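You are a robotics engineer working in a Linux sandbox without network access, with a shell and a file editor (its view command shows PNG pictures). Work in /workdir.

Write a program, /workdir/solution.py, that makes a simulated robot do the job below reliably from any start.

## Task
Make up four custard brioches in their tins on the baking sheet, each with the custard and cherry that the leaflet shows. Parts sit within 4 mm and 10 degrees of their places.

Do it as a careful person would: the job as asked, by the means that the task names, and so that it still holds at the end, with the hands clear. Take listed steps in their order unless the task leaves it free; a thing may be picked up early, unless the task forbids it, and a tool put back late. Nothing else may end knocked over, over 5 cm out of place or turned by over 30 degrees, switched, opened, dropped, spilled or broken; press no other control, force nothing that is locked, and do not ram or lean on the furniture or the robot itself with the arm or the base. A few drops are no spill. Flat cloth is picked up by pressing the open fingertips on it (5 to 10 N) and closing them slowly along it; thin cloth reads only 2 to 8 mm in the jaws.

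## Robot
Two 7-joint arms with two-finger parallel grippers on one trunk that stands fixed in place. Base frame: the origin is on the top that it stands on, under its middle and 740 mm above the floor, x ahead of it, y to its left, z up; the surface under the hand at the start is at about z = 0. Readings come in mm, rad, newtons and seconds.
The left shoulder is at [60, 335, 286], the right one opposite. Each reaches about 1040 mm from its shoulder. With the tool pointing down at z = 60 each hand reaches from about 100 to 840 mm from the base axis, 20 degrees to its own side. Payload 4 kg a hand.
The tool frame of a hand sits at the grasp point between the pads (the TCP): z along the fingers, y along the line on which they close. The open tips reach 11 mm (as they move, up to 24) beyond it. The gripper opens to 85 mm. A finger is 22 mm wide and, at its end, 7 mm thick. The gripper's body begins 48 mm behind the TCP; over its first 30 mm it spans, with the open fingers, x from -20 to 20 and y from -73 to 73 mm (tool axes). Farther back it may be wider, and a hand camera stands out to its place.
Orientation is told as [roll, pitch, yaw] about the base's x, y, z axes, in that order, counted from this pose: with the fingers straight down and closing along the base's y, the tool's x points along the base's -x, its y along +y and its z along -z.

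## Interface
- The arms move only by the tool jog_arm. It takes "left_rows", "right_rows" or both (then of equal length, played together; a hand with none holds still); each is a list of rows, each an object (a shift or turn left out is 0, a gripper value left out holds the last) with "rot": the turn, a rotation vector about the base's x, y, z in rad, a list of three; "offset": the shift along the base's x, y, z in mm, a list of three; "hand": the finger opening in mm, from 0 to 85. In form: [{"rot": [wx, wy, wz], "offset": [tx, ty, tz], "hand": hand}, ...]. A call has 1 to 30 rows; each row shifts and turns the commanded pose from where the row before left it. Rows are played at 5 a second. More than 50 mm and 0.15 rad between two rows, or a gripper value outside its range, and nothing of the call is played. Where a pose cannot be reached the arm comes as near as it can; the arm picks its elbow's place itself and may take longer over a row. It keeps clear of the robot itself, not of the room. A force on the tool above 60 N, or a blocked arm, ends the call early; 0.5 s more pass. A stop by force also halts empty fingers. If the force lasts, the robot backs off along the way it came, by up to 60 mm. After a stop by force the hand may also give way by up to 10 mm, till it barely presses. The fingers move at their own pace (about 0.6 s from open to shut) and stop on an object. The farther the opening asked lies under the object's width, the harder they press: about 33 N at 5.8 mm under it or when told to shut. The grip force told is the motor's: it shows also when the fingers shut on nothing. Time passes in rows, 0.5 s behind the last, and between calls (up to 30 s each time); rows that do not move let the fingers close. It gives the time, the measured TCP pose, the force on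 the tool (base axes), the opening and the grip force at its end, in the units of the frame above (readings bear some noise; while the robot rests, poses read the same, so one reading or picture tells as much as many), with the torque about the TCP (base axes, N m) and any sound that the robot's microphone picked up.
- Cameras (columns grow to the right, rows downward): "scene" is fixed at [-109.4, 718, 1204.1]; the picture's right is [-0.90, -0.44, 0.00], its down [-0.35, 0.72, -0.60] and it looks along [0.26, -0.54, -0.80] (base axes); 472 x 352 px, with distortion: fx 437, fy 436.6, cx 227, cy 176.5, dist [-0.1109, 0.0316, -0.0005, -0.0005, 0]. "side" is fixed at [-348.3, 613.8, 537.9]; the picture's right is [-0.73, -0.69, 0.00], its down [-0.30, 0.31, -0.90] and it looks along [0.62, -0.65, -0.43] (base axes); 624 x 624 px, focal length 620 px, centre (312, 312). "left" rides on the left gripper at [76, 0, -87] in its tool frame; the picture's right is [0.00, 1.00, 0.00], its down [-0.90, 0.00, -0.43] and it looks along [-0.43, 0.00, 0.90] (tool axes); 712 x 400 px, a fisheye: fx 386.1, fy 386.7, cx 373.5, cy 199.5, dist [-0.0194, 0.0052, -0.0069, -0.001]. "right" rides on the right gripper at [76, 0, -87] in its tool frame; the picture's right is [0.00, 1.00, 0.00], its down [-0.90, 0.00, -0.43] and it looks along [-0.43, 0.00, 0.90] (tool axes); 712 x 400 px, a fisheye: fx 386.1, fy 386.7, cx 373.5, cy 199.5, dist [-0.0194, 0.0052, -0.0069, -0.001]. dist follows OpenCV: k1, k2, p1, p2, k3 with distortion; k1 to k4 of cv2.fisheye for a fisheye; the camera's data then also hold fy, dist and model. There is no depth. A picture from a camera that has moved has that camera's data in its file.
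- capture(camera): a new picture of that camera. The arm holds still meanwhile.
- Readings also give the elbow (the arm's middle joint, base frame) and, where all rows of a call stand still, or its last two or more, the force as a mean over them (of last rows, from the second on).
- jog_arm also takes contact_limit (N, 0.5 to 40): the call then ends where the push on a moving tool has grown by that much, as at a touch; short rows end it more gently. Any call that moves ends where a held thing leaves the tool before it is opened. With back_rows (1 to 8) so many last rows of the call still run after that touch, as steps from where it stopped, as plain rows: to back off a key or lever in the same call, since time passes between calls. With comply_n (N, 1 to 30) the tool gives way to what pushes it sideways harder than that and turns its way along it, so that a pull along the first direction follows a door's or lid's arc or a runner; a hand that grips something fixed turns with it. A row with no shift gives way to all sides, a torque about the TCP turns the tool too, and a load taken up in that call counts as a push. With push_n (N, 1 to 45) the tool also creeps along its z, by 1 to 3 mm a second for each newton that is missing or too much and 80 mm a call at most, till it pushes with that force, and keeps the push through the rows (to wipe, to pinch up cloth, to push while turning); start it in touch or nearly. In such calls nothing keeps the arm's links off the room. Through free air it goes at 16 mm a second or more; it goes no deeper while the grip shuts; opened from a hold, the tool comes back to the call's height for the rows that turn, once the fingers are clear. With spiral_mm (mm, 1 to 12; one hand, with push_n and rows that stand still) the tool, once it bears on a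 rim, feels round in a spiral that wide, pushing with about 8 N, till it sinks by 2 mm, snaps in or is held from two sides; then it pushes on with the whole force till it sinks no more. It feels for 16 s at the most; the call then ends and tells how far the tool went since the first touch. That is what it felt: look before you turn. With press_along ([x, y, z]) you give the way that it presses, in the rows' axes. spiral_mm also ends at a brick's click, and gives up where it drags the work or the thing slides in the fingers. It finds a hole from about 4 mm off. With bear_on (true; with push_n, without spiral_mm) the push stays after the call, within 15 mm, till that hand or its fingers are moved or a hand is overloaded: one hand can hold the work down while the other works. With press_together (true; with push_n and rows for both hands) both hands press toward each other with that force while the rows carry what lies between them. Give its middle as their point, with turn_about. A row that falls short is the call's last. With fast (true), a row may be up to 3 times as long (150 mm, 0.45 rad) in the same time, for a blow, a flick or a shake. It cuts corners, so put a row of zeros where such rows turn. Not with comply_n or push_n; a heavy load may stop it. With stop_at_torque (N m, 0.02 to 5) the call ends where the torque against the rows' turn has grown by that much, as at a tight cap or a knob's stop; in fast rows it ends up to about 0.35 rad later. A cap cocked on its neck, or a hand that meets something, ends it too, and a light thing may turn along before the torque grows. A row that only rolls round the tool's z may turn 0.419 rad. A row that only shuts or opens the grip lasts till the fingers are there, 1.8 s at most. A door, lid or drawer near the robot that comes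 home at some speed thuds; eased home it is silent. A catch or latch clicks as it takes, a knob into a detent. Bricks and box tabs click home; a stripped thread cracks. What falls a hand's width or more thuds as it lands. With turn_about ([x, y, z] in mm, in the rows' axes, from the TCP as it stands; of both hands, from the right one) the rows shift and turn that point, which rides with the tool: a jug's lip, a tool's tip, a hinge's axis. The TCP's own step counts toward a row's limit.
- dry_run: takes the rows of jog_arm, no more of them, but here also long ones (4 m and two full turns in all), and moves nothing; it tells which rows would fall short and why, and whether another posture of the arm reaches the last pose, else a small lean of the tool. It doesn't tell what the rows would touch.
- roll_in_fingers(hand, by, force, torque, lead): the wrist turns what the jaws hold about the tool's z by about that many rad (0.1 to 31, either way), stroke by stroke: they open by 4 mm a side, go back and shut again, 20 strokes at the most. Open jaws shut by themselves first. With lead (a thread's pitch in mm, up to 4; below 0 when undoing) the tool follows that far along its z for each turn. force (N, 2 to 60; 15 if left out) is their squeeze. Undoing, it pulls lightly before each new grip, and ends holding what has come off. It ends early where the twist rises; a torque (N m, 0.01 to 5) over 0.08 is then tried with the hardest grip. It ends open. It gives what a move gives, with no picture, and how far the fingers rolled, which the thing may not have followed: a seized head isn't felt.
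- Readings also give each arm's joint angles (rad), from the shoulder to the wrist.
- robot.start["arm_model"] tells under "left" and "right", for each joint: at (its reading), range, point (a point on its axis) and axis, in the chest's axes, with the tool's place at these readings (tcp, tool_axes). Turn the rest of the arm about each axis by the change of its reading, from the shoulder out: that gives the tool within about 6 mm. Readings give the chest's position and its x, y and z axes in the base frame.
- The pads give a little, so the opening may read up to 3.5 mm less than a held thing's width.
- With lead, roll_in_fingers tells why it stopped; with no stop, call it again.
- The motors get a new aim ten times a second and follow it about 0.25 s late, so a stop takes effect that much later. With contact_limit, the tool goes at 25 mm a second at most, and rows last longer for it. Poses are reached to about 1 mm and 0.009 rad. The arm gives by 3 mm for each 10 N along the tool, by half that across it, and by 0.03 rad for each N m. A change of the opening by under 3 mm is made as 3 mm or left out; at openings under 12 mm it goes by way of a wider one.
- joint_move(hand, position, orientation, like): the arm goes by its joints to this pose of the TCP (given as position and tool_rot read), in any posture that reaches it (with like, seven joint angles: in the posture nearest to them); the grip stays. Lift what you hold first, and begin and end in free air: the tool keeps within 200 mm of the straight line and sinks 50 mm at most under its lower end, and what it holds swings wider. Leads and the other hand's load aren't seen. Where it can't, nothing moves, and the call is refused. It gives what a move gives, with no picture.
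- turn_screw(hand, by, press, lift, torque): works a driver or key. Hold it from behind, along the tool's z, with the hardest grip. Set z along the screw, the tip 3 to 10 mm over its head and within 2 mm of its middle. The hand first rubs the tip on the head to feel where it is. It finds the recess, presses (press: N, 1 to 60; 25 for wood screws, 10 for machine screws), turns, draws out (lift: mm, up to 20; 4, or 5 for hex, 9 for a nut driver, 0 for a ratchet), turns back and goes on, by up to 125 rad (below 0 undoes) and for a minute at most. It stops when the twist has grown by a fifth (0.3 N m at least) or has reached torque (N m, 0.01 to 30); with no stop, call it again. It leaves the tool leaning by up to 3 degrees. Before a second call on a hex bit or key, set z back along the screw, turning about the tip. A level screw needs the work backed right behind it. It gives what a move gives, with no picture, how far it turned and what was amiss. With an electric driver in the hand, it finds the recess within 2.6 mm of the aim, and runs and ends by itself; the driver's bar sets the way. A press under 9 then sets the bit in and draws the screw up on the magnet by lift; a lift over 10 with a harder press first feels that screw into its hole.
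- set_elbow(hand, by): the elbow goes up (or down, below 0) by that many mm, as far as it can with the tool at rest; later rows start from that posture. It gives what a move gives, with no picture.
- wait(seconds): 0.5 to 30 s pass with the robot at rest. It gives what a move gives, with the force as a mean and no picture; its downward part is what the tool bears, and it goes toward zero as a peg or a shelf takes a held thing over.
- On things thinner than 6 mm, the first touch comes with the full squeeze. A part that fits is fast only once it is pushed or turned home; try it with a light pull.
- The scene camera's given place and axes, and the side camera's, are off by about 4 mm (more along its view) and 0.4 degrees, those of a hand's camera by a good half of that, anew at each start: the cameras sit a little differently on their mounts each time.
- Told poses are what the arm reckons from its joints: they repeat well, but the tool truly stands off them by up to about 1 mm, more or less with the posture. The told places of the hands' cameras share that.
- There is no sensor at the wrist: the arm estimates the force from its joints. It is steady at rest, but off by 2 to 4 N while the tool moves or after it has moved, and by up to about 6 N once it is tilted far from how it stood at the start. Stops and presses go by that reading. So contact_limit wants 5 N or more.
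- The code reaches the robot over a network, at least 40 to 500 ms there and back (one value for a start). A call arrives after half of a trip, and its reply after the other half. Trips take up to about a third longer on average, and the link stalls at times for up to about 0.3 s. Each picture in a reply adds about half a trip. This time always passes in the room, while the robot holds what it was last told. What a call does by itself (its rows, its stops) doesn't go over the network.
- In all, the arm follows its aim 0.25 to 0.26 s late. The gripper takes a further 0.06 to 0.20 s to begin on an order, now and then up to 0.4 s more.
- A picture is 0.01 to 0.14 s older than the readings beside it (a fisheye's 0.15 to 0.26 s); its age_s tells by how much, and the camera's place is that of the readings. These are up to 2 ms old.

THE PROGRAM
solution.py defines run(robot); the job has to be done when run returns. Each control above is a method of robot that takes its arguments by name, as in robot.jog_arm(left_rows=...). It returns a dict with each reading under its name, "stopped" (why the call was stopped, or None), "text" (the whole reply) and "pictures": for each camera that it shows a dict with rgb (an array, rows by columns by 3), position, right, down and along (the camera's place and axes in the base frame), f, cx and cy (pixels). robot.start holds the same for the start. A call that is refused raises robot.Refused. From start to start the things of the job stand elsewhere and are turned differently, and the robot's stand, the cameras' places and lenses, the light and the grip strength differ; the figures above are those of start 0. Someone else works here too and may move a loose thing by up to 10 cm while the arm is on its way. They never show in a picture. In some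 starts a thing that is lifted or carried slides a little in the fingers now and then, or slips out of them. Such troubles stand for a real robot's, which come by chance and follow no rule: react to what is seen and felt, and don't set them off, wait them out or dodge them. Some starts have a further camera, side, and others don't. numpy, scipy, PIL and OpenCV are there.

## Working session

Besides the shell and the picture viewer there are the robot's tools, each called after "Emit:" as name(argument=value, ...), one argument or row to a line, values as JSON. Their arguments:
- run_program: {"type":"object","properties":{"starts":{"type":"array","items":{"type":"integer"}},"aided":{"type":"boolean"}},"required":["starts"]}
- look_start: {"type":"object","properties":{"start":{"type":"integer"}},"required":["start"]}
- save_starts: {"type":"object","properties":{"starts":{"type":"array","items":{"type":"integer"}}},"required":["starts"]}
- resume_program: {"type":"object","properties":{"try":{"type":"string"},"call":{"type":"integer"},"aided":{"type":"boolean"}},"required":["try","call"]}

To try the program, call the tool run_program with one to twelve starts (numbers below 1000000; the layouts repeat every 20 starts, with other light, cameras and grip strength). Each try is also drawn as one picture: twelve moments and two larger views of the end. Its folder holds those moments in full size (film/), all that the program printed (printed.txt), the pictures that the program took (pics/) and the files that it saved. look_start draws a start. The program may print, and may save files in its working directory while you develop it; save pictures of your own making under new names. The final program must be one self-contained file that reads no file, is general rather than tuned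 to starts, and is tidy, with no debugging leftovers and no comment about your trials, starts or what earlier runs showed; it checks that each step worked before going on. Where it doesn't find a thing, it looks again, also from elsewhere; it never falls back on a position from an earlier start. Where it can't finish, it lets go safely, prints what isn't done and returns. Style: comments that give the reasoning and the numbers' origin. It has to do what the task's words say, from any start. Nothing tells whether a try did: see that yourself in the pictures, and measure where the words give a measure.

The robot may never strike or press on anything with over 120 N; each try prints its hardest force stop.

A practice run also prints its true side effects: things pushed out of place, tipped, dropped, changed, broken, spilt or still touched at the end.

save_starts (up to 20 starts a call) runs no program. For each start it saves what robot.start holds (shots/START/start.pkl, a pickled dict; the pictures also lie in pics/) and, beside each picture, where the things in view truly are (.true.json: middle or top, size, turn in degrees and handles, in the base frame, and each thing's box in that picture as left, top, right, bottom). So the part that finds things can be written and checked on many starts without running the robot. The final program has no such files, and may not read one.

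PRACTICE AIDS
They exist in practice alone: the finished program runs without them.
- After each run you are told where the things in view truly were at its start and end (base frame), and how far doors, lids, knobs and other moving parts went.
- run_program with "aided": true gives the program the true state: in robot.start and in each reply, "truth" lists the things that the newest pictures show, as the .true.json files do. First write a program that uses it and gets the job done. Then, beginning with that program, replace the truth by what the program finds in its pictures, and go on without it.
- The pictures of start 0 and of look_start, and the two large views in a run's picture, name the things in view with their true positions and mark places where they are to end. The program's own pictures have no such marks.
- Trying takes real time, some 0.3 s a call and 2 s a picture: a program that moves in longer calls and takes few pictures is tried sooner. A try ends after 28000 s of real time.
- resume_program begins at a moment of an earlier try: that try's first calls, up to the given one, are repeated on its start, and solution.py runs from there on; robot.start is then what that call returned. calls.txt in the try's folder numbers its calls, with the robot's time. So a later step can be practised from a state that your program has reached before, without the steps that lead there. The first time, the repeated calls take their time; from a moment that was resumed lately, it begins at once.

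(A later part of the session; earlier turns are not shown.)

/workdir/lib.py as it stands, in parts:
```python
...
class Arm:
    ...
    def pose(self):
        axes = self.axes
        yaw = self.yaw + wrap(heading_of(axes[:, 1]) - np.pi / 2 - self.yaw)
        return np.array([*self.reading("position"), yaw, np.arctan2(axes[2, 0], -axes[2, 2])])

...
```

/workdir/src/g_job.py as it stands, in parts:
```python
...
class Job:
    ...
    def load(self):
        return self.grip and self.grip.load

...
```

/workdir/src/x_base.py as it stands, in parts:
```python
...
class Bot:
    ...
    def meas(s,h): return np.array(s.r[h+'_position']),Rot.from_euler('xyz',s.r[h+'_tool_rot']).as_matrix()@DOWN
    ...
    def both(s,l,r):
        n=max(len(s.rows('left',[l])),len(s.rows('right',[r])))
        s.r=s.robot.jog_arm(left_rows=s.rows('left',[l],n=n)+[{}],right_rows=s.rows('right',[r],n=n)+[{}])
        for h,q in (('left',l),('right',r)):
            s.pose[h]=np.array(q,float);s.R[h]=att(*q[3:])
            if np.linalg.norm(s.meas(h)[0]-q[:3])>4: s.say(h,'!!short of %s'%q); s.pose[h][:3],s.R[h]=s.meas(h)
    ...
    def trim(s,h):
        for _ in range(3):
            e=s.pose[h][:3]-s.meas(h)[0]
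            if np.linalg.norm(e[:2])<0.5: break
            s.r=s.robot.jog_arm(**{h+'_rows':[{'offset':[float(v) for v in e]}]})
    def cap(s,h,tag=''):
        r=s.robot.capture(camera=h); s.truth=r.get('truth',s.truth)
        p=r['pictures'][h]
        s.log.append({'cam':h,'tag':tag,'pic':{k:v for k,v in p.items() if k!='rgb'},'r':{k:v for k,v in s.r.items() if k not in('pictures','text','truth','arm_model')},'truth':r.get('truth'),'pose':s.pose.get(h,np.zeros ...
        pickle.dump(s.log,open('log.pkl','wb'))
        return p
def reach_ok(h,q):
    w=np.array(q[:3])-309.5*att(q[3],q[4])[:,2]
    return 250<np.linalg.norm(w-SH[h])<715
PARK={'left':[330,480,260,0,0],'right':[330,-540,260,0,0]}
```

```bash
cd /workdir
cat > src/x_grip9.py <<'EOF'
def run(robot):
    b=Bot(robot); out=open('log.txt','w')
    def P_(*a,**k): print(*a,file=out,flush=True,**k)
    T=[t for t in b.truth if t['tilt']<5 and 'custard' in t['name']]+[t for t in b.truth if 'red' in t['name'].split()][:1]
    b.both(PARK['left'],PARK['right'])
    h='right'
    rng=np.random.default_rng(int(abs(robot.start['pictures']['scene']['position'][0])*1000)%9973)
    b.say=lambda *a: P_('<%s>'%str(b.r['stopped'])[:12],end='')
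    def st(): return '%.1f/%.1f'%(b.r[h+'_grip_width'],b.r[h+'_grip_force'])
    def J(w):
        t0=b.r['time_s']; b.r=r=robot.jog_arm(**{h+'_rows':[{'hand':float(w)},{}]}); d=r['time_s']-t0
        return st()+('S' if r['stopped'] else '')+('(%.1f)'%d if d>1.75 else '')
    def near(t,p): return min([u for u in b.truth if u['name']==t['name']],key=lambda u:np.linalg.norm(np.subtract(u['centre'],p)))
    def go(ways,**k):
        for _ in range(4):
            if b.go(h,ways,**k): break
            ways=ways[-1:]
    for t in T:
        x,y,z=t['centre']; op=44; cher='cherry' in t['name']; gz=40.8 if cher else 47.3
        yaw=0
        def P(dz,dy=0): return [x-dy*np.sin(yaw),y+dy*np.cos(yaw),gz+dz,yaw,0]
        if not reach_ok(h,P(0)): continue
        go([[*b.pose[h][:2],160,0,0],P(110),P(45)],hand=op,settle=1); b.cap(h,'hover')
        P_(t['name'][4:7])
        for rep in range(8):
            u=near(t,(x,y,z))
            if rep==0 or np.linalg.norm(np.subtract(u['centre'],(x,y,z)))>1.5: x,y,z=u['centre']
            if u['tilt']>5 and not cher: break
            yaw=rng.uniform(-1.2,0.3); dy=rng.uniform(-.6,.6)
            go([P(45)]); go([P(0,dy)],step=15);b.trim(h)
            P_('  rel%3d'%((u.get('turn',u.get('yaw',0))-np.degrees(yaw))%90),end=' ')
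            ask=19.2 if cher else 25.5
            for _ in range(7):
                s=J(ask); f=b.r[h+'_grip_force']
                if f>0.35: b.r=robot.wait(seconds=0.5); s+=',%.1f'%b.r[h+'_grip_force']; f=(f+b.r[h+'_grip_force'])/2
                P_(s,end=' ')
                if f>=0.55: break
                J(ask+4.5); ask-=0.4
            b.pose[h][:3],b.R[h]=b.meas(h)
            P_('ask %.1f'%ask,end=' ')
            go([P(70,dy)],step=15); P_('up',st(),end=' ')
            q=P(70); q[0]-=40; q[1]+=160; q[3]+=0.5; q[4]=0.3
            go([q],step=40); P_(st(),end=' '); go([P(70,dy)],step=40); b.cap(h,'top'); v=near(t,(x,y,z+70))
            P_(st(),'dz %d tilt %d'%(v['centre'][2]-z-70,v['tilt'] if not cher else 0),end=' ')
            if v['centre'][2]<z+50: P_('LOST'); J(op); break
            go([P(0.7+max(z+70-v['centre'][2],0),dy)],step=10,contact_limit=7); P_(st()); J(op)
            go([P(45,dy)],step=15); b.cap(h,'hover')
        go([P(100),[x,y,160,0,0]])
EOF
cat src/x_base.py src/x_grip9.py > solution.py && python3 -m py_compile solution.py; python3 -c "
import json,glob
f=sorted(glob.glob('shots/0/pics/*.true.json'))[0]; d=json.load(open(f)); print(str(d)[:600])"
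```

```text
{'time_s': 0.0, 'things': [{'name': 'ringed baking sheet', 'centre': [345.0, -100.0, 19.0], 'size': [220.0, 220.0, 13.0], 'yaw': -90.0, 'tilt': 0, 'foot_top_z': [12.0, 25.0], 'box': [56, -95, 289, 133]}, {'name': 'silver fluted tin', 'centre': [165.0, 40.0, 19.0], 'size': [58.0, 58.0, 25.0], 'yaw': -173.0, 'tilt': 26, 'foot_top_z': [-7.0, 44.0], 'box': [259, -173, 324, -128]}, {'name': 'hollowed dough ball', 'centre': [185.0, 147.0, 32.0], 'size': [49.0, 49.0, 40.0], 'yaw': 7.0, 'tilt': 0, 'foot_top_z': [12.0, 52.0], 'box': [376, -167, 431, -122]}, {'name': 'set vanilla custard', 'centre': [46
```

Emit:
run_program(
  starts=[240,280,340,300],
  aided=true,
)

```text
start 240: the program crashed; ended at 36 s after 28 calls; force stops 0; side effects: none; picture: runs/016_start240/film.png
truly, at the start (base frame, mm): ringed baking sheet middle [345.0, -100.0, 19.0], turned -90.0 degrees; silver fluted tin middle [165.0, 40.0, 19.0], turned -173.0 degrees; hollowed dough ball middle [185.0, 147.0, 32.0], turned 7.0 degrees; set vanilla custard middle [465.0, -245.0, 23.0], turned -80.0 degrees; red candied cherry middle [300.0, -280.0, 21.0], turned -90.0 degrees; silver fluted tin middle [270.0, 357.0, 25.0], turned -177.0 degrees; hollowed dough ball middle [476.0, 275.0, 32.0], turned -15.0 degrees; set vanilla custard middle [470.0, -344.0, 23.0], turned -46.0 degrees; red candied cherry middle [240.0, -345.0, 21.0], turned -90.0 degrees; black fluted tin middle [385.0, 245.0, 25.0], turned 153.0 degrees; hollowed dough ball middle [461.0, -552.0, 32.0], turned 157.0 degrees; set chocolate custard middle [348.0, -417.0, 23.0], turned -135.0 degrees; green candied cherry middle [240.0, -280.0, 21.0], turned -90.0 degrees; black fluted tin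 middle [505.0, 180.0, 25.0], turned -53.0 degrees; hollowed dough ball middle [276.0, -401.0, 32.0], turned -122.0 degrees; set chocolate custard middle [368.0, -354.0, 23.0], turned 28.0 degrees
truly, at the end (base frame, mm): ringed baking sheet middle [345.0, -100.0, 19.0], turned -90.0 degrees; silver fluted tin middle [165.0, 40.0, 19.0], turned -173.0 degrees; hollowed dough ball middle [185.0, 147.0, 32.0], turned 7.0 degrees; set vanilla custard middle [465.0, -245.0, 23.0], turned -80.0 degrees; red candied cherry middle [300.0, -280.0, 21.0], turned -90.0 degrees; silver fluted tin middle [270.0, 357.0, 25.0], turned -177.0 degrees; hollowed dough ball middle [476.0, 275.0, 32.0], turned -15.0 degrees; set vanilla custard middle [470.0, -344.0, 23.0], turned -46.0 degrees; red candied cherry middle [240.0, -345.0, 21.0], turned -90.0 degrees; black fluted tin middle [385.0, 245.0, 25.0], turned 153.0 degrees; hollowed dough ball middle [461.0, -552.0, 32.0], turned 157.0 degrees; set chocolate custard middle [348.0, -417.0, 23.0], turned -135.0 degrees; green candied cherry middle [240.0, -280.0, 21.0], turned -90.0 degrees; black fluted tin middle [505.0, 180.0, 25.0], turned -53.0 degrees; hollowed dough ball middle [276.0, -401.0, 32.0], turned -122.0 degrees; set chocolate custard middle [368.0, -354.0, 23.0], turned 28.0 degrees
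Traceback (most recent call last):
  File "solution.py", line 109, in run
    go([q],step=40); P_(st(),end=' '); go([P(70,dy)],step=40); b.cap(h,'top'); v=near(t,(x,y,z+70))
    ~~^^^^^^^^^^^^^
  File "solution.py", line 82, in go
    if b.go(h,ways,**k): break
       ~~~~^^^^^^^^^^^^
  File "solution.py", line 33, in go
    s.r=s.robot.jog_arm(**{h+'_rows':rows[i:i+30]},**k)
        ~~~~~~~~~~~~~~~^^^^^^^^^^^^^^^^^^^^^^^^^^^^^^^^
Refused: row 1 steps farther than a row can; nothing moved

start 280: the program ran to its end; ended at 1052 s after 718 calls; force stops 0; side effects: none; picture: runs/016_start280/film.png
truly, at the start (base frame, mm): ringed baking sheet middle [345.0, -100.0, 19.0], turned -90.0 degrees; silver fluted tin middle [165.0, 40.0, 19.0], turned -173.0 degrees; hollowed dough ball middle [185.0, 147.0, 32.0], turned 7.0 degrees; set vanilla custard middle [465.0, -245.0, 23.0], turned -80.0 degrees; red candied cherry middle [300.0, -280.0, 21.0], turned -90.0 degrees; silver fluted tin middle [270.0, 357.0, 25.0], turned -177.0 degrees; hollowed dough ball middle [476.0, 275.0, 32.0], turned -15.0 degrees; set vanilla custard middle [470.0, -344.0, 23.0], turned -46.0 degrees; red candied cherry middle [240.0, -345.0, 21.0], turned -90.0 degrees; black fluted tin middle [385.0, 245.0, 25.0], turned 153.0 degrees; hollowed dough ball middle [461.0, -552.0, 32.0], turned 157.0 degrees; set chocolate custard middle [348.0, -417.0, 23.0], turned -135.0 degrees; green candied cherry middle [240.0, -280.0, 21.0], turned -90.0 degrees; black fluted tin middle [505.0, 180.0, 25.0], turned -53.0 degrees; hollowed dough ball middle [276.0, -401.0, 32.0], turned -122.0 degrees; set chocolate custard middle [368.0, -354.0, 23.0], turned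 28.0 degrees
truly, at the end (base frame, mm): ringed baking sheet middle [345.0, -100.0, 19.0], turned -90.0 degrees; silver fluted tin middle [164.0, 40.0, 18.0], turned -172.0 degrees; hollowed dough ball middle [185.0, 147.0, 32.0], turned 7.0 degrees; set vanilla custard middle [466.0, -249.0, 23.0], turned -77.0 degrees; red candied cherry middle [300.0, -280.0, 21.0], turned -90.0 degrees; silver fluted tin middle [270.0, 357.0, 25.0], turned -177.0 degrees; hollowed dough ball middle [476.0, 275.0, 32.0], turned -15.0 degrees; set vanilla custard middle [469.0, -344.0, 23.0], turned -43.0 degrees; red candied cherry middle [240.0, -345.0, 21.0], turned -90.0 degrees; black fluted tin middle [385.0, 245.0, 25.0], turned 153.0 degrees; hollowed dough ball middle [461.0, -552.0, 32.0], turned 157.0 degrees; set chocolate custard middle [348.0, -417.0, 23.0], turned -131.0 degrees; green candied cherry middle [240.0, -280.0, 21.0], turned -90.0 degrees; black fluted tin middle [505.0, 180.0, 25.0], turned -53.0 degrees; hollowed dough ball middle [276.0, -401.0, 32.0], turned -122.0 degrees; set chocolate custard middle [369.0, -356.0, 23.0], turned 25.0 degrees

start 340: the program ran to its end; ended at 986 s after 649 calls; force stops 0; side effects: bb custard0 broken; bb custard3 broken; picture: runs/016_start340/film.png
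truly, at the start (base frame, mm): ringed baking sheet middle [345.0, -100.0, 19.0], turned -90.0 degrees; silver fluted tin middle [165.0, 40.0, 19.0], turned -173.0 degrees; hollowed dough ball middle [185.0, 147.0, 32.0], turned 7.0 degrees; set vanilla custard middle [465.0, -245.0, 23.0], turned -80.0 degrees; red candied cherry middle [300.0, -280.0, 21.0], turned -90.0 degrees; silver fluted tin middle [270.0, 357.0, 25.0], turned -177.0 degrees; hollowed dough ball middle [476.0, 275.0, 32.0], turned -15.0 degrees; set vanilla custard middle [470.0, -344.0, 23.0], turned -46.0 degrees; red candied cherry middle [240.0, -345.0, 21.0], turned -90.0 degrees; black fluted tin middle [385.0, 245.0, 25.0], turned 153.0 degrees; hollowed dough ball middle [461.0, -552.0, 32.0], turned 157.0 degrees; set chocolate custard middle [348.0, -417.0, 23.0], turned -135.0 degrees; green candied cherry middle [240.0, -280.0, 21.0], turned -90.0 degrees; black fluted tin middle [505.0, 180.0, 25.0], turned -53.0 degrees; hollowed dough ball middle [276.0, -401.0, 32.0], turned -122.0 degrees; set chocolate custard middle [368.0, -354.0, 23.0], turned 28.0 degrees
truly, at the end (base frame, mm): ringed baking sheet middle [345.0, -100.0, 19.0], turned -90.0 degrees; silver fluted tin middle [164.0, 40.0, 18.0], turned -172.0 degrees; hollowed dough ball middle [185.0, 147.0, 32.0], turned 7.0 degrees; set vanilla custard middle [465.0, -245.0, 23.0], turned -80.0 degrees; red candied cherry middle [302.0, -281.0, 21.0], turned -94.0 degrees; silver fluted tin middle [270.0, 357.0, 25.0], turned -177.0 degrees; hollowed dough ball middle [476.0, 275.0, 32.0], turned -15.0 degrees; set vanilla custard middle [473.0, -343.0, 23.0], turned -47.0 degrees; red candied cherry middle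 [240.0, -345.0, 21.0], turned -90.0 degrees; black fluted tin middle [385.0, 245.0, 25.0], turned 153.0 degrees; hollowed dough ball middle [461.0, -552.0, 32.0], turned 157.0 degrees; set chocolate custard middle [350.0, -419.0, 23.0], turned -134.0 degrees; green candied cherry middle [240.0, -280.0, 21.0], turned -90.0 degrees; black fluted tin middle [505.0, 180.0, 25.0], turned -53.0 degrees; hollowed dough ball middle [276.0, -401.0, 32.0], turned -122.0 degrees; set chocolate custard middle [368.0, -354.0, 23.0], turned 28.0 degrees

start 300: the program ran to its end; ended at 1179 s after 757 calls; force stops 0; side effects: none; picture: runs/016_start300/film.png
truly, at the start (base frame, mm): ringed baking sheet middle [345.0, -100.0, 19.0], turned -90.0 degrees; silver fluted tin middle [165.0, 40.0, 19.0], turned -173.0 degrees; hollowed dough ball middle [185.0, 147.0, 32.0], turned 7.0 degrees; set vanilla custard middle [465.0, -245.0, 23.0], turned -80.0 degrees; red candied cherry middle [300.0, -280.0, 21.0], turned -90.0 degrees; silver fluted tin middle [270.0, 357.0, 25.0], turned -177.0 degrees; hollowed dough ball middle [476.0, 275.0, 32.0], turned -15.0 degrees; set vanilla custard middle [470.0, -344.0, 23.0], turned -46.0 degrees; red candied cherry middle [240.0, -345.0, 21.0], turned -90.0 degrees; black fluted tin middle [385.0, 245.0, 25.0], turned 153.0 degrees; hollowed dough ball middle [461.0, -552.0, 32.0], turned 157.0 degrees; set chocolate custard middle [348.0, -417.0, 23.0], turned -135.0 degrees; green candied cherry middle [240.0, -280.0, 21.0], turned -90.0 degrees; black fluted tin middle [505.0, 180.0, 25.0], turned -53.0 degrees; hollowed dough ball middle [276.0, -401.0, 32.0], turned -122.0 degrees; set chocolate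 custard middle [368.0, -354.0, 23.0], turned 28.0 degrees
truly, at the end (base frame, mm): ringed baking sheet middle [345.0, -100.0, 19.0], turned -90.0 degrees; silver fluted tin middle [164.0, 40.0, 18.0], turned -172.0 degrees; hollowed dough ball middle [185.0, 147.0, 32.0], turned 7.0 degrees; set vanilla custard middle [466.0, -243.0, 23.0], turned -79.0 degrees; red candied cherry middle [301.0, -279.0, 21.0], turned -92.0 degrees; silver fluted tin middle [270.0, 357.0, 25.0], turned -177.0 degrees; hollowed dough ball middle [476.0, 275.0, 32.0], turned -15.0 degrees; set vanilla custard middle [468.0, -344.0, 23.0], turned -48.0 degrees; red candied cherry middle [240.0, -345.0, 21.0], turned -90.0 degrees; black fluted tin middle [385.0, 245.0, 25.0], turned 153.0 degrees; hollowed dough ball middle [461.0, -552.0, 32.0], turned 157.0 degrees; set chocolate custard middle [350.0, -417.0, 23.0], turned -135.0 degrees; green candied cherry middle [240.0, -280.0, 21.0], turned -90.0 degrees; black fluted tin middle [505.0, 180.0, 25.0], turned -53.0 degrees; hollowed dough ball middle [276.0, -401.0, 32.0], turned -122.0 degrees; set chocolate custard middle [369.0, -354.0, 23.0], turned 30.0 degrees
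```

```bash
cd /workdir && for d in runs/016_start{240,340}; do echo == $d; cat $d/log.txt | sed 's/\b2\([0-9]\.[0-9]\)\//\1\//g; s/ tilt 0//; s/ dz -\?0//' | cut -c1-200; done;  echo; sed 's/\b2\([0-9]\.[0-9]\)\//\1\//g; s/ tilt 0//; s/ dz -\?0//' runs/016_start280/log.txt | cut -c1-200 | sed -n '1,9p;19,27p;37,45p'
```

```text
== runs/016_start240
van
<None><None><None><None>  rel 73 6.1/0.1 4.9/0.1 4.9/0.1 4.0/0.1 4.0/0.1 4.0/0.1 2.8/0.0 ask 22.7 <None><None><None><None>up 7.9/0.0 <None>
== runs/016_start340
van
  rel 39 5.5/0.7,0.4 ask 25.5 up 5.5/0.7 5.5/0.8 5.5/0.0 dz 1 5.5/0.9
  rel 33 6.0/0.2 5.3/0.7,1.0 ask 25.1 up 5.3/1.0 5.3/0.4 5.3/0.5 dz -1 5.3/0.9
  rel 64 6.0/0.1 5.3/0.7,0.6 ask 25.1 up 5.3/0.1 5.3/0.6 5.3/0.4 5.3/0.5
  rel 57 5.5/0.6,0.3 5.5/0.6,0.3 4.9/0.3 4.0/0.0S(2.1) 4.0/0.1 4.0/0.0 3.1/0.8,0.2 ask 22.7 up 7.9/0.0 7.9/0.1 7.9/0.1 dz -70 LOST
van
  rel 37 5.3/0.4,0.3 5.5/0.8,0.2 4.9/0.8,0.9 ask 24.7 up 4.9/0.4 4.9/0.9 4.9/0.9 dz -2 4.9/0.5
  rel  9 5.5/0.1 4.9/0.6,1.2 ask 25.1 up 4.9/0.0 4.9/0.8 4.9/0.1 tilt 1 4.9/0.7
  rel 44 6.0/0.1 5.3/0.5,0.3 5.3/0.5,0.5 4.9/0.6,0.9 ask 24.3 up 4.9/1.2 4.9/1.2 4.9/1.2 tilt 1 4.9/0.2
  rel 42 5.5/0.5,1.0 ask 25.5 up 5.5/0.4 5.5/0.5 5.5/0.6 dz -1 tilt 1 5.5/0.7
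  rel  2 6.0/0.7,0.0 5.3/0.2 5.3/0.4,0.4 4.9/1.5,1.5 ask 24.3 up 4.9/1.3 4.9/1.1 4.9/0.5 dz 1 4.9/1.6
  rel 49 5.5/0.7,0.9 ask 25.5 up 5.5/0.2 5.5/0.6 5.5/1.2 5.5/0.2
  rel 76 5.5/0.0 5.3/1.3,0.5 ask 25.1 up 4.9/0.8 5.3/0.7 4.9/1.3 dz -1 tilt 1 4.9/0.7
  rel 21 6.0/0.0 5.3/0.2 5.3/0.0 4.9/0.7,0.9 ask 24.3 up 4.9/0.9 4.9/1.1 4.9/0.9 dz -1 4.9/1.0
cho
  rel 62 5.5/0.4,0.5 4.9/0.9,1.2 ask 25.1 up 5.3/0.4 5.3/1.0 5.3/1.1 5.3/0.6
  rel 34 6.0/0.0(1.8) 5.3/0.5,0.3 5.3/0.2 4.9/0.7,1.4 ask 24.3 up 4.9/1.1 4.9/0.6 4.9/0.6 4.9/1.1
  rel  8 5.5/0.3 5.5/0.1 4.9/1.1,0.7 ask 24.7 up 4.9/0.7 4.9/0.7 4.9/0.9 4.9/1.1
  rel  3 6.0/0.1 5.3/0.8,0.3 ask 25.1 up 5.3/0.5 5.3/0.1 5.3/0.8 5.3/1.1
  rel 53 6.0/0.0 5.3/0.3 5.5/0.6,0.5 ask 24.7 up 5.5/0.5 5.5/0.6 5.5/1.3 dz 1 5.5/0.9
  rel 31 5.5/0.2 5.5/0.2 5.3/1.1,1.1 ask 24.7 up 5.3/0.8 5.3/1.2 5.3/1.4 dz -1 5.3/1.0
  rel  0 6.0/0.1 5.3/0.1 5.5/0.3 4.9/1.0,1.1 ask 24.3 up 4.9/1.0 4.9/1.1 4.9/1.1 dz -1 4.9/1.0
  rel 76 5.5/0.0 4.9/0.8,0.2 5.3/0.5,1.2 ask 24.7 up 5.3/1.0 5.3/0.8 5.3/0.8 dz 1 5.3/1.1
cho
  rel 24 5.3/0.1 5.5/0.5,0.2 4.9/0.1 4.9/0.1S(1.9) 3.5/0.1 3.5/0.1 2.9/1.1,0.4 ask 23.1 up 2.9/0.5 2.9/0.2 2.9/0.1 2.9/0.3
  rel 10 6.0/0.0 4.9/0.1 4.9/0.1 4.0/0.1 4.0/0.1 4.0/0.2 3.1/0.7,0.7 ask 23.1 up 3.1/0.8 3.1/0.8 3.1/1.2 dz 1 3.1/0.5
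  rel 26 5.3/0.1 5.3/0.0 5.3/0.1 4.0/0.0 4.0/0.0 3.1/0.5,0.2 3.5/0.4,0.7 ask 23.1 up 3.5/0.9 3.5/0.4 3.5/0.9 3.5/0.7
  rel 80 5.5/0.0 5.5/0.0 4.9/0.9,1.0 ask 24.7 up 4.9/0.4 4.9/1.2 4.9/0.8 dz -1 4.9/0.4
  rel 31 5.5/0.1 5.5/0.1 4.4/0.0 4.4/0.1 3.5/0.1 3.5/0.0 3.5/0.0 ask 22.7 up 7.5/0.0 7.5/0.1 7.5/0.0 dz -70 LOST
can
  rel 60 19.6/0.0 18.5/0.1 18.5/0.2 18.0/0.8,0.9 ask 18.0 up 18.0/1.1 18.0/1.6 18.0/1.0 18.0/1.7
  rel 72 18.7/0.1 18.7/0.2 18.5/0.6,1.2 ask 18.4 up 18.5/0.4 18.5/1.1 18.5/0.7 dz -1 18.5/0.5
  rel 81 19.1/0.2 19.1/0.0 18.5/0.4,0.3 18.7/0.2 18.5/1.8,1.8 ask 17.6 up 18.5/1.9 18.5/1.9 18.5/2.0 dz -2 18.5/1.9
  rel 28 19.1/0.0 19.1/0.0 18.5/0.8,0.7 ask 18.4 up 18.5/0.6 18.5/0.2 18.5/0.9 18.5/1.0
  rel 40 19.1/0.1 19.1/0.1 18.5/0.0 18.5/0.4,0.4 18.0/1.7,2.0 ask 17.6 up 18.0/1.4 18.0/1.5 18.0/1.8 18.0/1.7
  rel 48 18.7/0.0 18.7/0.0 18.5/0.6,1.0 ask 18.4 up 18.5/0.9 18.5/0.5 18.5/0.9 dz -1 18.5/0.5
  rel 21 19.1/0.2 19.1/0.1 18.5/0.4,0.4 18.5/0.8,0.4 ask 18.0 up 18.5/0.6 18.5/0.4 18.5/0.4 18.5/0.3
  rel 31 19.6/0.1 18.5/0.5,0.1 18.5/0.1 18.5/0.1 18.0/1.4,1.8 ask 17.6 up 18.0/1.5 18.0/1.3 18.0/2.0 18.0/1.4

van
  rel 17 5.2/0.1 5.2/0.2 4.4/1.2,0.4 ask 24.7 up 4.8/0.3 4.8/1.1 4.8/1.0 tilt 1 4.8/0.9
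  rel 13 5.6/0.2 5.6/0.1 4.8/0.6,0.5 ask 24.7 up 4.8/0.8 4.8/0.7 4.8/0.8 tilt 1 4.8/1.1
  rel 20 6.0/0.0 5.2/0.2 5.2/0.8,0.1 4.4/0.5,0.6 ask 24.3 up 4.4/1.1 4.4/0.9 4.4/0.9 dz -1 tilt 1 4.4/1.1
  rel 10 5.6/0.0 5.6/0.0 4.8/1.0,0.9 ask 24.7 up 4.8/0.9 4.8/1.0 4.8/0.7 dz -1 4.8/0.3
  rel 33 6.0/0.3 5.2/0.4,0.6 5.2/0.5,0.5 4.8/1.3,0.7 ask 24.3 up 4.8/1.7 4.8/0.9 4.8/0.9 dz 1 4.8/1.0
  rel 37 5.6/0.8(1.8),0.4 ask 25.5 up 5.6/0.4 5.6/0.9 5.6/0.5 5.6/0.1
  rel  9 5.6/0.1 4.8/0.7,1.5 ask 25.1 up 4.8/0.9 4.8/1.1 4.8/0.5 4.8/0.8
  rel 71 6.0/0.1 5.2/0.8,1.3 ask 25.1 up 5.2/0.9 5.2/0.3 5.2/0.6 dz -1 tilt 1 5.2/0.8
cho
  rel 35 5.6/0.6,1.1 ask 25.5 up 5.6/0.5 5.6/0.8 5.6/0.9 dz -1 5.6/0.9
  rel 76 5.6/0.0 5.6/0.1 4.8/1.0,1.0 ask 24.7 up 4.8/0.4 4.8/0.7 4.8/0.3 dz -1 tilt 1 4.8/1.3
  rel 72 5.6/0.1 4.8/0.7,1.0 ask 25.1 up 4.8/0.1 5.2/0.3 4.8/0.8 tilt 1 5.2/0.6
  rel 14 6.0/0.0 5.2/0.6,0.2 5.2/0.0 4.4/0.6,0.6 ask 24.3 up 4.4/0.8 4.4/0.4 4.4/0.2 dz -1 4.4/0.9
  rel 30 5.6/0.6,0.4 5.6/0.0 4.8/0.6,0.9 ask 24.7 up 4.8/0.4 4.8/0.5 4.8/0.8 4.8/1.6
  rel 86 6.0/0.2 5.2/0.6,0.4 5.2/0.5,0.1 4.8/1.2,1.0 ask 24.3 up 4.8/1.3 4.8/1.5 4.8/1.3 tilt 1 4.8/1.0
  rel 46 5.6/0.7,0.6 ask 25.5 up 5.6/0.1 6.0/0.5 6.0/0.9 5.6/0.2
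  rel 45 6.0/0.1 5.2/0.8,1.3 ask 25.1 up 5.2/0.5 5.2/0.4 5.2/0.8 tilt 1 5.2/0.5
can
  rel  3 19.6/0.0 18.8/0.2 18.8/0.1 18.3/1.6,1.0 ask 18.0 up 18.3/1.5 18.3/1.9 18.3/1.2 dz -1 18.3/1.6
  rel 10 19.2/0.0 19.2/0.0 18.3/0.6,0.2 18.3/0.3 18.1/1.6,1.4 ask 17.6 up 18.1/1.3 18.1/1.2 18.1/1.6 18.1/2.0
  rel 82 18.8/0.0 18.8/0.1 18.8/0.0 18.3/1.5,1.5 ask 18.0 up 18.3/1.1 18.3/1.3 18.3/1.5 dz -1 18.3/1.2
  rel 28 19.2/0.1 19.2/0.1 18.3/0.3 18.3/0.0 18.1/1.3,1.0 ask 17.6 up 18.1/1.7 18.1/1.0 18.1/1.4 18.1/1.2
  rel 21 18.8/0.1 18.8/0.0 18.8/0.0 18.3/0.8,1.1 ask 18.0 up 18.3/0.8 18.3/1.2 18.3/1.4 18.3/1.1
  rel 42 19.2/0.1 19.2/0.0 18.3/0.9,0.6 ask 18.4 up 18.3/0.3 18.3/0.1 18.3/0.3 dz -1 18.3/1.2
  rel 20 19.2/0.2 19.2/0.0 18.3/0.1 18.3/0.2 18.1/1.3,1.8 ask 17.6 up 18.1/1.8 18.1/2.0 18.1/1.8 dz 1 18.1/1.7
  rel 87 18.8/0.2 18.8/0.1 18.3/0.6,1.6 ask 18.4 up 18.3/1.0 18.3/1.5 18.3/0.6 18.3/1.3
```

```bash
cd /workdir
cat > src/x_grip10.py <<'EOF'
def run(robot):
    b=Bot(robot); out=open('log.txt','w')
    def P_(*a,**k): print(*a,file=out,flush=True,**k)
    T=[t for t in b.truth if t['tilt']<5 and ('dough' in t['name'] or 'choc' in t['name']) and t['centre'][0]>200]
    b.both(PARK['left'],PARK['right'])
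    rng=np.random.default_rng(int(abs(robot.start['pictures']['scene']['position'][0])*1000)%9973)
    b.say=lambda *a: P_('<%s>'%str(b.r['stopped'])[:12],end='')
    def J(w):
        t0=b.r['time_s']; b.r=r=robot.jog_arm(**{h+'_rows':[{'hand':float(w)},{}]}); d=r['time_s']-t0
        return '%.1f'%r[h+'_grip_width']+('S' if r['stopped'] else '')+('(%.1f)'%d if d>1.75 else '')
    def near(t,p): return min([u for u in b.truth if u['name']==t['name']],key=lambda u:np.linalg.norm(np.subtract(u['centre'],p)))
    def go(ways,**k):
        for _ in range(4):
            if b.go(h,ways,**k): break
            b.pose[h][3]=b.r[h+'_tool_rot'][2]; ways=ways[-1:]
    for t in T:
        x,y,z=t['centre']; dough='dough' in t['name']; op=72 if dough else 44; gz=57.3 if dough else 47.3
        yaw=0; h='left' if y>0 else 'right'
        def P(dz,dy=0): return [x-dy*np.sin(yaw),y+dy*np.cos(yaw),gz+dz,yaw,0]
        if not reach_ok(h,P(0)): continue
        go([[*b.pose[h][:2],160,0,0],P(110),P(45)],hand=op,settle=1); b.cap(h,'hover')
        P_(t['name'][4:10])
        for rep,ask in enumerate([47.7,47.7,47.2,47.2,46.7,46.7,46.2,46.2,45.7,45.7,45.2,45.2] if dough else [25.6,25.6,25.3,25.3,25,25,24.7,24.7,24.7,24.7]):
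            u=near(t,(x,y,z))
            if rep==0 or np.linalg.norm(np.subtract(u['centre'],(x,y,z)))>1.5: x,y,z=u['centre']
            if u['tilt']>5: P_('tipped'); break
            yaw=rng.uniform(-1.2,0.1)*(1 if h=='right' else -1); dy=rng.uniform(-.6,.6)
            go([P(45)]); go([P(0,dy)],step=15);b.trim(h)
            s=J(ask); F=[b.r[h+'_grip_force']]
            for _ in range(3): b.r=robot.wait(seconds=0.5); F.append(b.r[h+'_grip_force'])
            P_(' ',ask,s,'f%.2f'%np.mean(F),end=' ')
            b.pose[h][:3],b.R[h]=b.meas(h)
            go([P(20,dy)],step=15); q=P(20,dy); q[2]+=60; q[3]+=0.3*(-1 if h=='right' else 1); go([q,P(20,dy),q,P(20,dy)],step=40)
            b.cap(h,'top'); v=near(t,(x,y,z+20)); dz=v['centre'][2]-z-20
            P_('dz%d'%dz,'t%d'%v['tilt'] if v['tilt']>1 else '',end=';')
            if dz>-15: go([P(0.7-min(dz,0),dy)],step=10,contact_limit=7)
            J(op); go([P(45,dy)],step=15); b.cap(h,'hover')
        P_()
        go([P(100),[x,y,160,0,0],PARK[h]])
EOF
cat src/x_base.py src/x_grip10.py > solution.py && python3 -m py_compile solution.py
```

```text
(no output)
```

Emit:
run_program(
  starts=[240,280,340],
  aided=true,
)

```text
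start 240: the program ran to its end; ended at 723 s after 594 calls; force stops 0; side effects: none; picture: runs/017_start240/film.png
truly, at the start (base frame, mm): ringed baking sheet middle [345.0, -100.0, 19.0], turned -90.0 degrees; silver fluted tin middle [165.0, 40.0, 19.0], turned -173.0 degrees; hollowed dough ball middle [185.0, 147.0, 32.0], turned 7.0 degrees; set vanilla custard middle [465.0, -245.0, 23.0], turned -80.0 degrees; red candied cherry middle [300.0, -280.0, 21.0], turned -90.0 degrees; silver fluted tin middle [270.0, 357.0, 25.0], turned -177.0 degrees; hollowed dough ball middle [476.0, 275.0, 32.0], turned -15.0 degrees; set vanilla custard middle [470.0, -344.0, 23.0], turned -46.0 degrees; red candied cherry middle [240.0, -345.0, 21.0], turned -90.0 degrees; black fluted tin middle [385.0, 245.0, 25.0], turned 153.0 degrees; hollowed dough ball middle [461.0, -552.0, 32.0], turned 157.0 degrees; set chocolate custard middle [348.0, -417.0, 23.0], turned -135.0 degrees; green candied cherry middle [240.0, -280.0, 21.0], turned -90.0 degrees; black fluted tin middle [505.0, 180.0, 25.0], turned -53.0 degrees; hollowed dough ball middle [276.0, -401.0, 32.0], turned -122.0 degrees; set chocolate custard middle [368.0, -354.0, 23.0], turned 28.0 degrees
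truly, at the end (base frame, mm): ringed baking sheet middle [345.0, -100.0, 19.0], turned -90.0 degrees; silver fluted tin middle [164.0, 40.0, 18.0], turned -172.0 degrees; hollowed dough ball middle [185.0, 147.0, 32.0], turned 7.0 degrees; set vanilla custard middle [465.0, -245.0, 23.0], turned -80.0 degrees; red candied cherry middle [300.0, -280.0, 21.0], turned -90.0 degrees; silver fluted tin middle [270.0, 357.0, 25.0], turned -177.0 degrees; hollowed dough ball middle [490.0, 299.0, 33.0], turned -24.0 degrees; set vanilla custard middle [470.0, -344.0, 23.0], turned -46.0 degrees; red candied cherry middle [240.0, -345.0, 21.0], turned -90.0 degrees; black fluted tin middle [385.0, 245.0, 25.0], turned 153.0 degrees; hollowed dough ball middle [467.0, -553.0, 32.0], turned 151.0 degrees; set chocolate custard middle [350.0, -417.0, 23.0], turned -137.0 degrees; green candied cherry middle [240.0, -280.0, 21.0], turned -90.0 degrees; black fluted tin middle [505.0, 180.0, 25.0], turned -53.0 degrees; hollowed dough ball middle [276.0, -401.0, 32.0], turned -122.0 degrees; set chocolate custard middle [368.0, -355.0, 23.0], turned 32.0 degrees

start 280: the program ran to its end; ended at 838 s after 643 calls; force stops 0; side effects: none; picture: runs/017_start280/film.png
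truly, at the start (base frame, mm): ringed baking sheet middle [345.0, -100.0, 19.0], turned -90.0 degrees; silver fluted tin middle [165.0, 40.0, 19.0], turned -173.0 degrees; hollowed dough ball middle [185.0, 147.0, 32.0], turned 7.0 degrees; set vanilla custard middle [465.0, -245.0, 23.0], turned -80.0 degrees; red candied cherry middle [300.0, -280.0, 21.0], turned -90.0 degrees; silver fluted tin middle [270.0, 357.0, 25.0], turned -177.0 degrees; hollowed dough ball middle [476.0, 275.0, 32.0], turned -15.0 degrees; set vanilla custard middle [470.0, -344.0, 23.0], turned -46.0 degrees; red candied cherry middle [240.0, -345.0, 21.0], turned -90.0 degrees; black fluted tin middle [385.0, 245.0, 25.0], turned 153.0 degrees; hollowed dough ball middle [461.0, -552.0, 32.0], turned 157.0 degrees; set chocolate custard middle [348.0, -417.0, 23.0], turned -135.0 degrees; green candied cherry middle [240.0, -280.0, 21.0], turned -90.0 degrees; black fluted tin middle [505.0, 180.0, 25.0], turned -53.0 degrees; hollowed dough ball middle [276.0, -401.0, 32.0], turned -122.0 degrees; set chocolate custard middle [368.0, -354.0, 23.0], turned 28.0 degrees
truly, at the end (base frame, mm): ringed baking sheet middle [345.0, -100.0, 19.0], turned -90.0 degrees; silver fluted tin middle [164.0, 40.0, 18.0], turned -172.0 degrees; hollowed dough ball middle [185.0, 147.0, 32.0], turned 7.0 degrees; set vanilla custard middle [465.0, -245.0, 23.0], turned -80.0 degrees; red candied cherry middle [300.0, -280.0, 21.0], turned -90.0 degrees; silver fluted tin middle [270.0, 357.0, 25.0], turned -177.0 degrees; hollowed dough ball middle [475.0, 275.0, 32.0], turned -15.0 degrees; set vanilla custard middle [470.0, -344.0, 23.0], turned -46.0 degrees; red candied cherry middle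 [240.0, -345.0, 21.0], turned -90.0 degrees; black fluted tin middle [385.0, 245.0, 25.0], turned 153.0 degrees; hollowed dough ball middle [459.0, -552.0, 32.0], turned 158.0 degrees; set chocolate custard middle [349.0, -417.0, 23.0], turned -141.0 degrees; green candied cherry middle [240.0, -280.0, 21.0], turned -90.0 degrees; black fluted tin middle [505.0, 180.0, 25.0], turned -53.0 degrees; hollowed dough ball middle [276.0, -401.0, 32.0], turned -122.0 degrees; set chocolate custard middle [366.0, -355.0, 23.0], turned 27.0 degrees

start 340: the program ran to its end; ended at 877 s after 629 calls; force stops 0; side effects: none; picture: runs/017_start340/film.png
truly, at the start (base frame, mm): ringed baking sheet middle [345.0, -100.0, 19.0], turned -90.0 degrees; silver fluted tin middle [165.0, 40.0, 19.0], turned -173.0 degrees; hollowed dough ball middle [185.0, 147.0, 32.0], turned 7.0 degrees; set vanilla custard middle [465.0, -245.0, 23.0], turned -80.0 degrees; red candied cherry middle [300.0, -280.0, 21.0], turned -90.0 degrees; silver fluted tin middle [270.0, 357.0, 25.0], turned -177.0 degrees; hollowed dough ball middle [476.0, 275.0, 32.0], turned -15.0 degrees; set vanilla custard middle [470.0, -344.0, 23.0], turned -46.0 degrees; red candied cherry middle [240.0, -345.0, 21.0], turned -90.0 degrees; black fluted tin middle [385.0, 245.0, 25.0], turned 153.0 degrees; hollowed dough ball middle [461.0, -552.0, 32.0], turned 157.0 degrees; set chocolate custard middle [348.0, -417.0, 23.0], turned -135.0 degrees; green candied cherry middle [240.0, -280.0, 21.0], turned -90.0 degrees; black fluted tin middle [505.0, 180.0, 25.0], turned -53.0 degrees; hollowed dough ball middle [276.0, -401.0, 32.0], turned -122.0 degrees; set chocolate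 custard middle [368.0, -354.0, 23.0], turned 28.0 degrees
truly, at the end (base frame, mm): ringed baking sheet middle [345.0, -100.0, 19.0], turned -90.0 degrees; silver fluted tin middle [164.0, 40.0, 18.0], turned -172.0 degrees; hollowed dough ball middle [185.0, 147.0, 32.0], turned 7.0 degrees; set vanilla custard middle [465.0, -245.0, 23.0], turned -80.0 degrees; red candied cherry middle [300.0, -280.0, 21.0], turned -90.0 degrees; silver fluted tin middle [270.0, 357.0, 25.0], turned -177.0 degrees; hollowed dough ball middle [476.0, 275.0, 32.0], turned -11.0 degrees; set vanilla custard middle [470.0, -344.0, 23.0], turned -46.0 degrees; red candied cherry middle [240.0, -345.0, 21.0], turned -90.0 degrees; black fluted tin middle [385.0, 245.0, 25.0], turned 153.0 degrees; hollowed dough ball middle [462.0, -552.0, 32.0], turned 159.0 degrees; set chocolate custard middle [350.0, -419.0, 23.0], turned -137.0 degrees; green candied cherry middle [240.0, -280.0, 21.0], turned -90.0 degrees; black fluted tin middle [505.0, 180.0, 25.0], turned -53.0 degrees; hollowed dough ball middle [276.0, -401.0, 32.0], turned -122.0 degrees; set chocolate custard middle [367.0, -354.0, 23.0], turned 33.0 degrees
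```

```bash
cd /workdir && for d in runs/017*; do echo == $d; cat $d/log.txt | cut -c1-420; done
```

```text
== runs/017_start240
owed d
  47.7 48.3 f0.32 dz-20 ;  47.7 48.3 f0.10 dz-20 ;  47.2 47.7 f1.12 dz1 ;  47.2 47.7 f0.65 dz0 ;  46.7 45.9 f1.58 dz0 ;  46.7 47.1S f0.28 dz-1 ;  46.2 45.9 f1.85 dz-1 ;  46.2 45.6 f1.75 dz-1 ;  45.7 46.5 f1.70 dz-1 ;  45.7 45.3 f1.90 <stopped in r>dz-20 t66;tipped

owed d
  47.7 48.3 f0.67 dz-1 ;  47.7 47.7 f0.57 dz-20 ;  47.2 45.9 f1.75 dz-1 ;  47.2 48.0 f0.60 dz0 ;  46.7 46.8S(1.9) f0.82 dz-1 ;  46.7 46.8 f0.90 dz0 ;  46.2 46.5 f1.57 dz-1 t2;  46.2 45.6 f1.85 dz-1 ;  45.7 46.8S f1.18 dz0 ;  45.7 44.7 f1.97 dz0 ;  45.2 44.4 f1.58 dz-1 ;  45.2 44.7 f2.05 <stopped in r>dz-20 ;
chocol
  25.6 25.5 f0.50 dz0 ;  25.6 25.5 f0.62 dz0 ;  25.3 25.5 f0.05 dz-20 ;  25.3 25.5 f0.15 dz-1 ;  25 24.9 f0.55 dz0 ;  25 25.2 f0.45 dz-1 ;  24.7 25.2 f0.53 dz1 ;  24.7 25.2 f0.75 dz0 ;  24.7 25.5 f0.67 dz0 ;  24.7 24.9 f0.55 dz0 ;
chocol
  25.6 25.5 f0.33 dz-1 ;  25.6 25.5 f0.05 dz-20 ;  25.3 26.1 f0.28 dz-1 ;  25.3 26.1 f0.03 dz-20 ;  25 25.2 f0.35 dz1 ;  25 25.2 f0.62 dz0 ;  24.7 25.2 f0.53 dz-1 ;  24.7 25.5 f0.43 dz-1 ;  24.7 24.9 f0.88 dz0 ;  24.7 24.9 f0.65 dz-1 ;
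== runs/017_start280
owed d
  47.7 48.4 f0.30 dz1 t2;  47.7 47.6 f0.88 dz-1 ;  47.2 48.0 f0.85 dz0 ;  47.2 48.0 f0.62 dz-1 ;  46.7 47.2 f0.75 dz0 ;  46.7 47.2 f0.55 dz-1 ;  46.2 46.8 f0.93 dz0 ;  46.2 46.8 f1.07 dz1 ;  45.7 46.1 f0.95 dz0 ;  45.7 46.1S(2.0) f0.55 dz-1 ;  45.2 45.6 f0.83 dz0 ;  45.2 45.6 f1.52 dz-1 ;
owed d
  47.7 48.4 f0.53 dz-1 ;  47.7 47.6 f0.88 dz-1 ;  47.2 47.6 f0.80 dz-1 ;  47.2 47.6 f0.15 dz-20 ;  46.7 46.8 f1.25 dz-1 ;  46.7 47.2 f0.88 dz0 ;  46.2 46.3 f0.97 dz0 ;  46.2 46.8 f1.10 dz0 ;  45.7 46.1 f1.55 dz0 t2;  45.7 46.3 f0.95 dz-1 ;  45.2 45.6 f1.25 dz0 ;  45.2 46.1 f1.23 dz-1 ;
chocol
  25.6 26.0 f0.45 dz-1 ;  25.6 25.6 f0.05 dz-1 ;  25.3 26.0 f0.25 dz-20 ;  25.3 26.0 f0.35 dz-1 ;  25 25.2 f0.65 dz0 ;  25 25.2 f0.73 dz0 ;  24.7 25.2 f0.65 dz-1 ;  24.7 24.8 f1.10 dz-2 ;  24.7 24.8 f0.65 dz0 ;  24.7 25.2 f0.93 dz-1 ;
chocol
  25.6 26.0 f0.08 dz-20 ;  25.6 26.0 f0.10 dz-20 ;  25.3 25.2 f0.67 dz-1 ;  25.3 25.2 f0.85 dz0 ;  25 25.6 f0.55 dz-2 ;  25 25.6 f0.42 dz0 ;  24.7 24.8 f0.82 dz-1 ;  24.7 25.2 f0.75 dz1 ;  24.7 25.2 f0.80 dz-1 ;  24.7 25.2 f0.53 dz-1 ;
== runs/017_start340
owed d
  47.7 48.4 f0.03 dz-20 ;  47.7 48.4 f0.05 dz-20 ;  47.2 47.5 f0.85 dz-1 ;  47.2 48.0 f0.72 dz0 ;  46.7 47.3 f0.75 dz-1 ;  46.7 47.3 f0.77 dz0 ;  46.2 46.9 f1.15 dz-1 ;  46.2 45.1 f1.78 dz-1 t2;  45.7 45.5 f1.88 dz0 ;  45.7 46.0 f1.73 dz0 ;  45.2 45.1(1.8) f1.80 dz-1 ;  45.2 45.5 f1.63 dz0 ;
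owed d
  47.7 48.4 f0.60 dz1 ;  47.7 47.5 f0.37 dz0 ;  47.2 46.0 f1.30 dz-2 ;  47.2 47.5S(2.0) f0.35 dz0 ;  46.7 45.5(1.8) f1.75 dz0 ;  46.7 46.0 f1.50 dz-1 ;  46.2 45.5 f1.67 dz-1 ;  46.2 44.9 f1.55 dz-1 ;  45.7 46.0 f0.55 dz-1 ;  45.7 46.0 f2.10 dz-1 ;  45.2 45.5S(1.8) f1.07 dz0 ;  45.2 46.0 f1.50 dz-1 ;
chocol
  25.6 26.0 f0.45 dz0 ;  25.6 26.0 f0.05 dz-20 ;  25.3 26.0(1.8) f0.03 dz-20 ;  25.3 26.0 f0.03 dz-3 ;  25 25.3 f0.75 dz-1 ;  25 25.3 f0.65 dz1 ;  24.7 25.5 f0.40 dz0 ;  24.7 24.9 f0.73 dz-1 ;  24.7 24.9 f0.82 dz1 ;  24.7 25.3 f0.45 dz-1 ;
chocol
  25.6 26.0 f0.10 dz-20 ;  25.6 26.0 f0.03 dz-20 ;  25.3 25.3 f0.70 dz1 ;  25.3 25.3 f0.50 dz0 ;  25 25.5 f0.43 dz-1 ;  25 25.5 f0.68 dz0 ;  24.7 25.3 f1.10 dz1 ;  24.7 25.3 f0.85 dz-1 ;  24.7 25.3 f0.55 dz0 ;  24.7 25.5 f0.50 dz1 ;
```

```bash
cd /workdir
cat ds.py; grep -E "check_top" runs/008_start200/log.txt | cut -c1-190 | head -30
```

```text
import pickle,glob,cv2,numpy as np
def load(run):
    L=pickle.load(open(run+'/log.pkl','rb'))
    F=sorted((f for f in glob.glob(run+'/pics/*.png') if '/000_' not in f),key=lambda f:int(f.split('/')[-1].split('_')[0]))
    assert len(L)==len(F),(len(L),len(F))
    for e,f in zip(L,F):
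        e['file']=f; e['pic']['rgb']=cv2.imread(f)[...,::-1].copy()
    return L
   check_top -> True silver tin n1 off [-0.4, 0.2] s0.70 tilt 2.0 s0.75 [true err [-0.3, 1.1, 0.0] tilt 0]
   check_top -> True silver tin n1 off [-0.0, -0.4] s0.66 tilt 1.5 s0.67 [true err [0.4, -0.3, 0.0] tilt 0]
   check_top -> True black tin n1 off [-2.4, -0.4] s0.62 tilt 2.9 s0.63 [true err [-0.5, 0.6, -0.0] tilt 0]
   check_top -> True black tin n1 off [0.0, -0.6] s0.56 tilt 3.7 s0.63 [true err [0.1, 0.5, -0.0] tilt 0]
   check_top -> True silver tin n1 off [-0.5, -0.7] s0.73 tilt 1.9 s0.75 [true err [-0.1, 1.1, 0.0] tilt 0]
   check_top -> False dough ball n1 off [0.4, -1.1] s0.55 tilt 0.2 s0.55 [true err [-0.1, 0.7, -0.5] tilt 0]
   check_top -> True dough ball n3 off [0.4, -0.8] s0.60 tilt 1.1 s0.61 [true err [0.1, 0.8, -0.5] tilt 0]
   check_top -> True silver tin n3 off [-0.9, -0.3] s0.64 tilt 1.9 s0.66 [true err [0.6, -0.1, -0.0] tilt 0]
   check_top -> True black tin n3 off [-1.5, 0.1] s0.69 tilt 1.6 s0.71 [true err [0.2, 0.4, -0.0] tilt 0]
   check_top -> True black tin n3 off [0.8, -1.7] s0.76 tilt 0.1 s0.79 [true err [0.3, 0.8, -0.0] tilt 0]
   check_top -> True silver tin n1 off [-0.7, -0.3] s0.69 tilt 0.7 s0.69 [true err [0.4, -0.8, -0.0] tilt 0]
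   check_top -> False dough ball n1 off [-0.8, -0.7] s0.54 tilt 0.2 s0.54 [true err [0.4, -1.2, -0.5] tilt 0]
   check_top -> False dough ball n3 off [0.5, -0.7] s0.55 tilt 2.9 s0.57 [true err [0.0, -0.5, -0.5] tilt 0]
   check_top -> False dough ball n3 off [0.2, -0.5] s0.54 tilt 0.7 s0.54 [true err [-0.2, -0.3, -0.5] tilt 0]
   check_top -> True silver tin n3 off [0.2, -1.0] s0.47 tilt 2.7 s0.52 [true err [0.8, -0.8, 0.0] tilt 0]
   check_top -> True dough ball n3 off [-0.9, -0.3] s0.64 tilt 1.0 s0.65 [true err [0.3, -1.3, -0.5] tilt 0]
   check_top -> True black tin n3 off [-1.3, 0.3] s0.73 tilt 0.9 s0.75 [true err [0.2, -0.8, -0.0] tilt 0]
   check_top -> True black tin n3 off [0.7, -1.7] s0.72 tilt 0.2 s0.74 [true err [-0.0, -0.4, -0.0] tilt 0]
   check_top -> True silver tin n1 off [-1.2, 0.2] s0.49 tilt 4.6 s0.54 [true err [0.3, 1.8, -0.0] tilt 0]
   check_top -> True silver tin n3 off [0.4, 0.1] s0.42 tilt 4.4 s0.45 [true err [2.3, 0.8, 0.0] tilt 0]
   check_top -> True dough ball n3 off [-0.9, -0.3] s0.62 tilt 0.9 s0.63 [true err [1.3, -0.4, -0.5] tilt 0]
   check_top -> True black tin n3 off [-1.3, 0.0] s0.70 tilt 0.7 s0.70 [true err [0.6, -0.0, -0.0] tilt 0]
   check_top -> True black tin n3 off [0.7, -1.7] s0.71 tilt 0.7 s0.72 [true err [0.9, 0.0, -0.0] tilt 0]
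   check_top -> True silver tin n1 off [-0.5, -1.2] s0.46 tilt 2.4 s0.49 [true err [1.9, 0.1, -0.0] tilt 0]
   check_top -> True silver tin n3 off [0.2, 0.6] s0.44 tilt 2.6 s0.44 [true err [2.1, 0.3, -0.0] tilt 0]
   check_top -> True dough ball n3 off [-0.8, -0.2] s0.63 tilt 1.1 s0.63 [true err [1.2, -0.3, -0.5] tilt 0]
   check_top -> True black tin n3 off [-1.4, 0.2] s0.69 tilt 1.1 s0.69 [true err [0.4, 0.1, -0.0] tilt 0]
   check_top -> True black tin n3 off [0.7, -1.8] s0.69 tilt 0.6 s0.72 [true err [0.7, -0.0, -0.0] tilt 0]
   check_top -> True silver tin n1 off [-0.9, 0.0] s0.50 tilt 2.4 s0.51 [true err [1.7, -0.1, -0.0] tilt 0]
   check_top -> True silver tin n3 off [0.3, 0.2] s0.43 tilt 4.3 s0.46 [true err [2.4, -0.3, -0.0] tilt 0]
```

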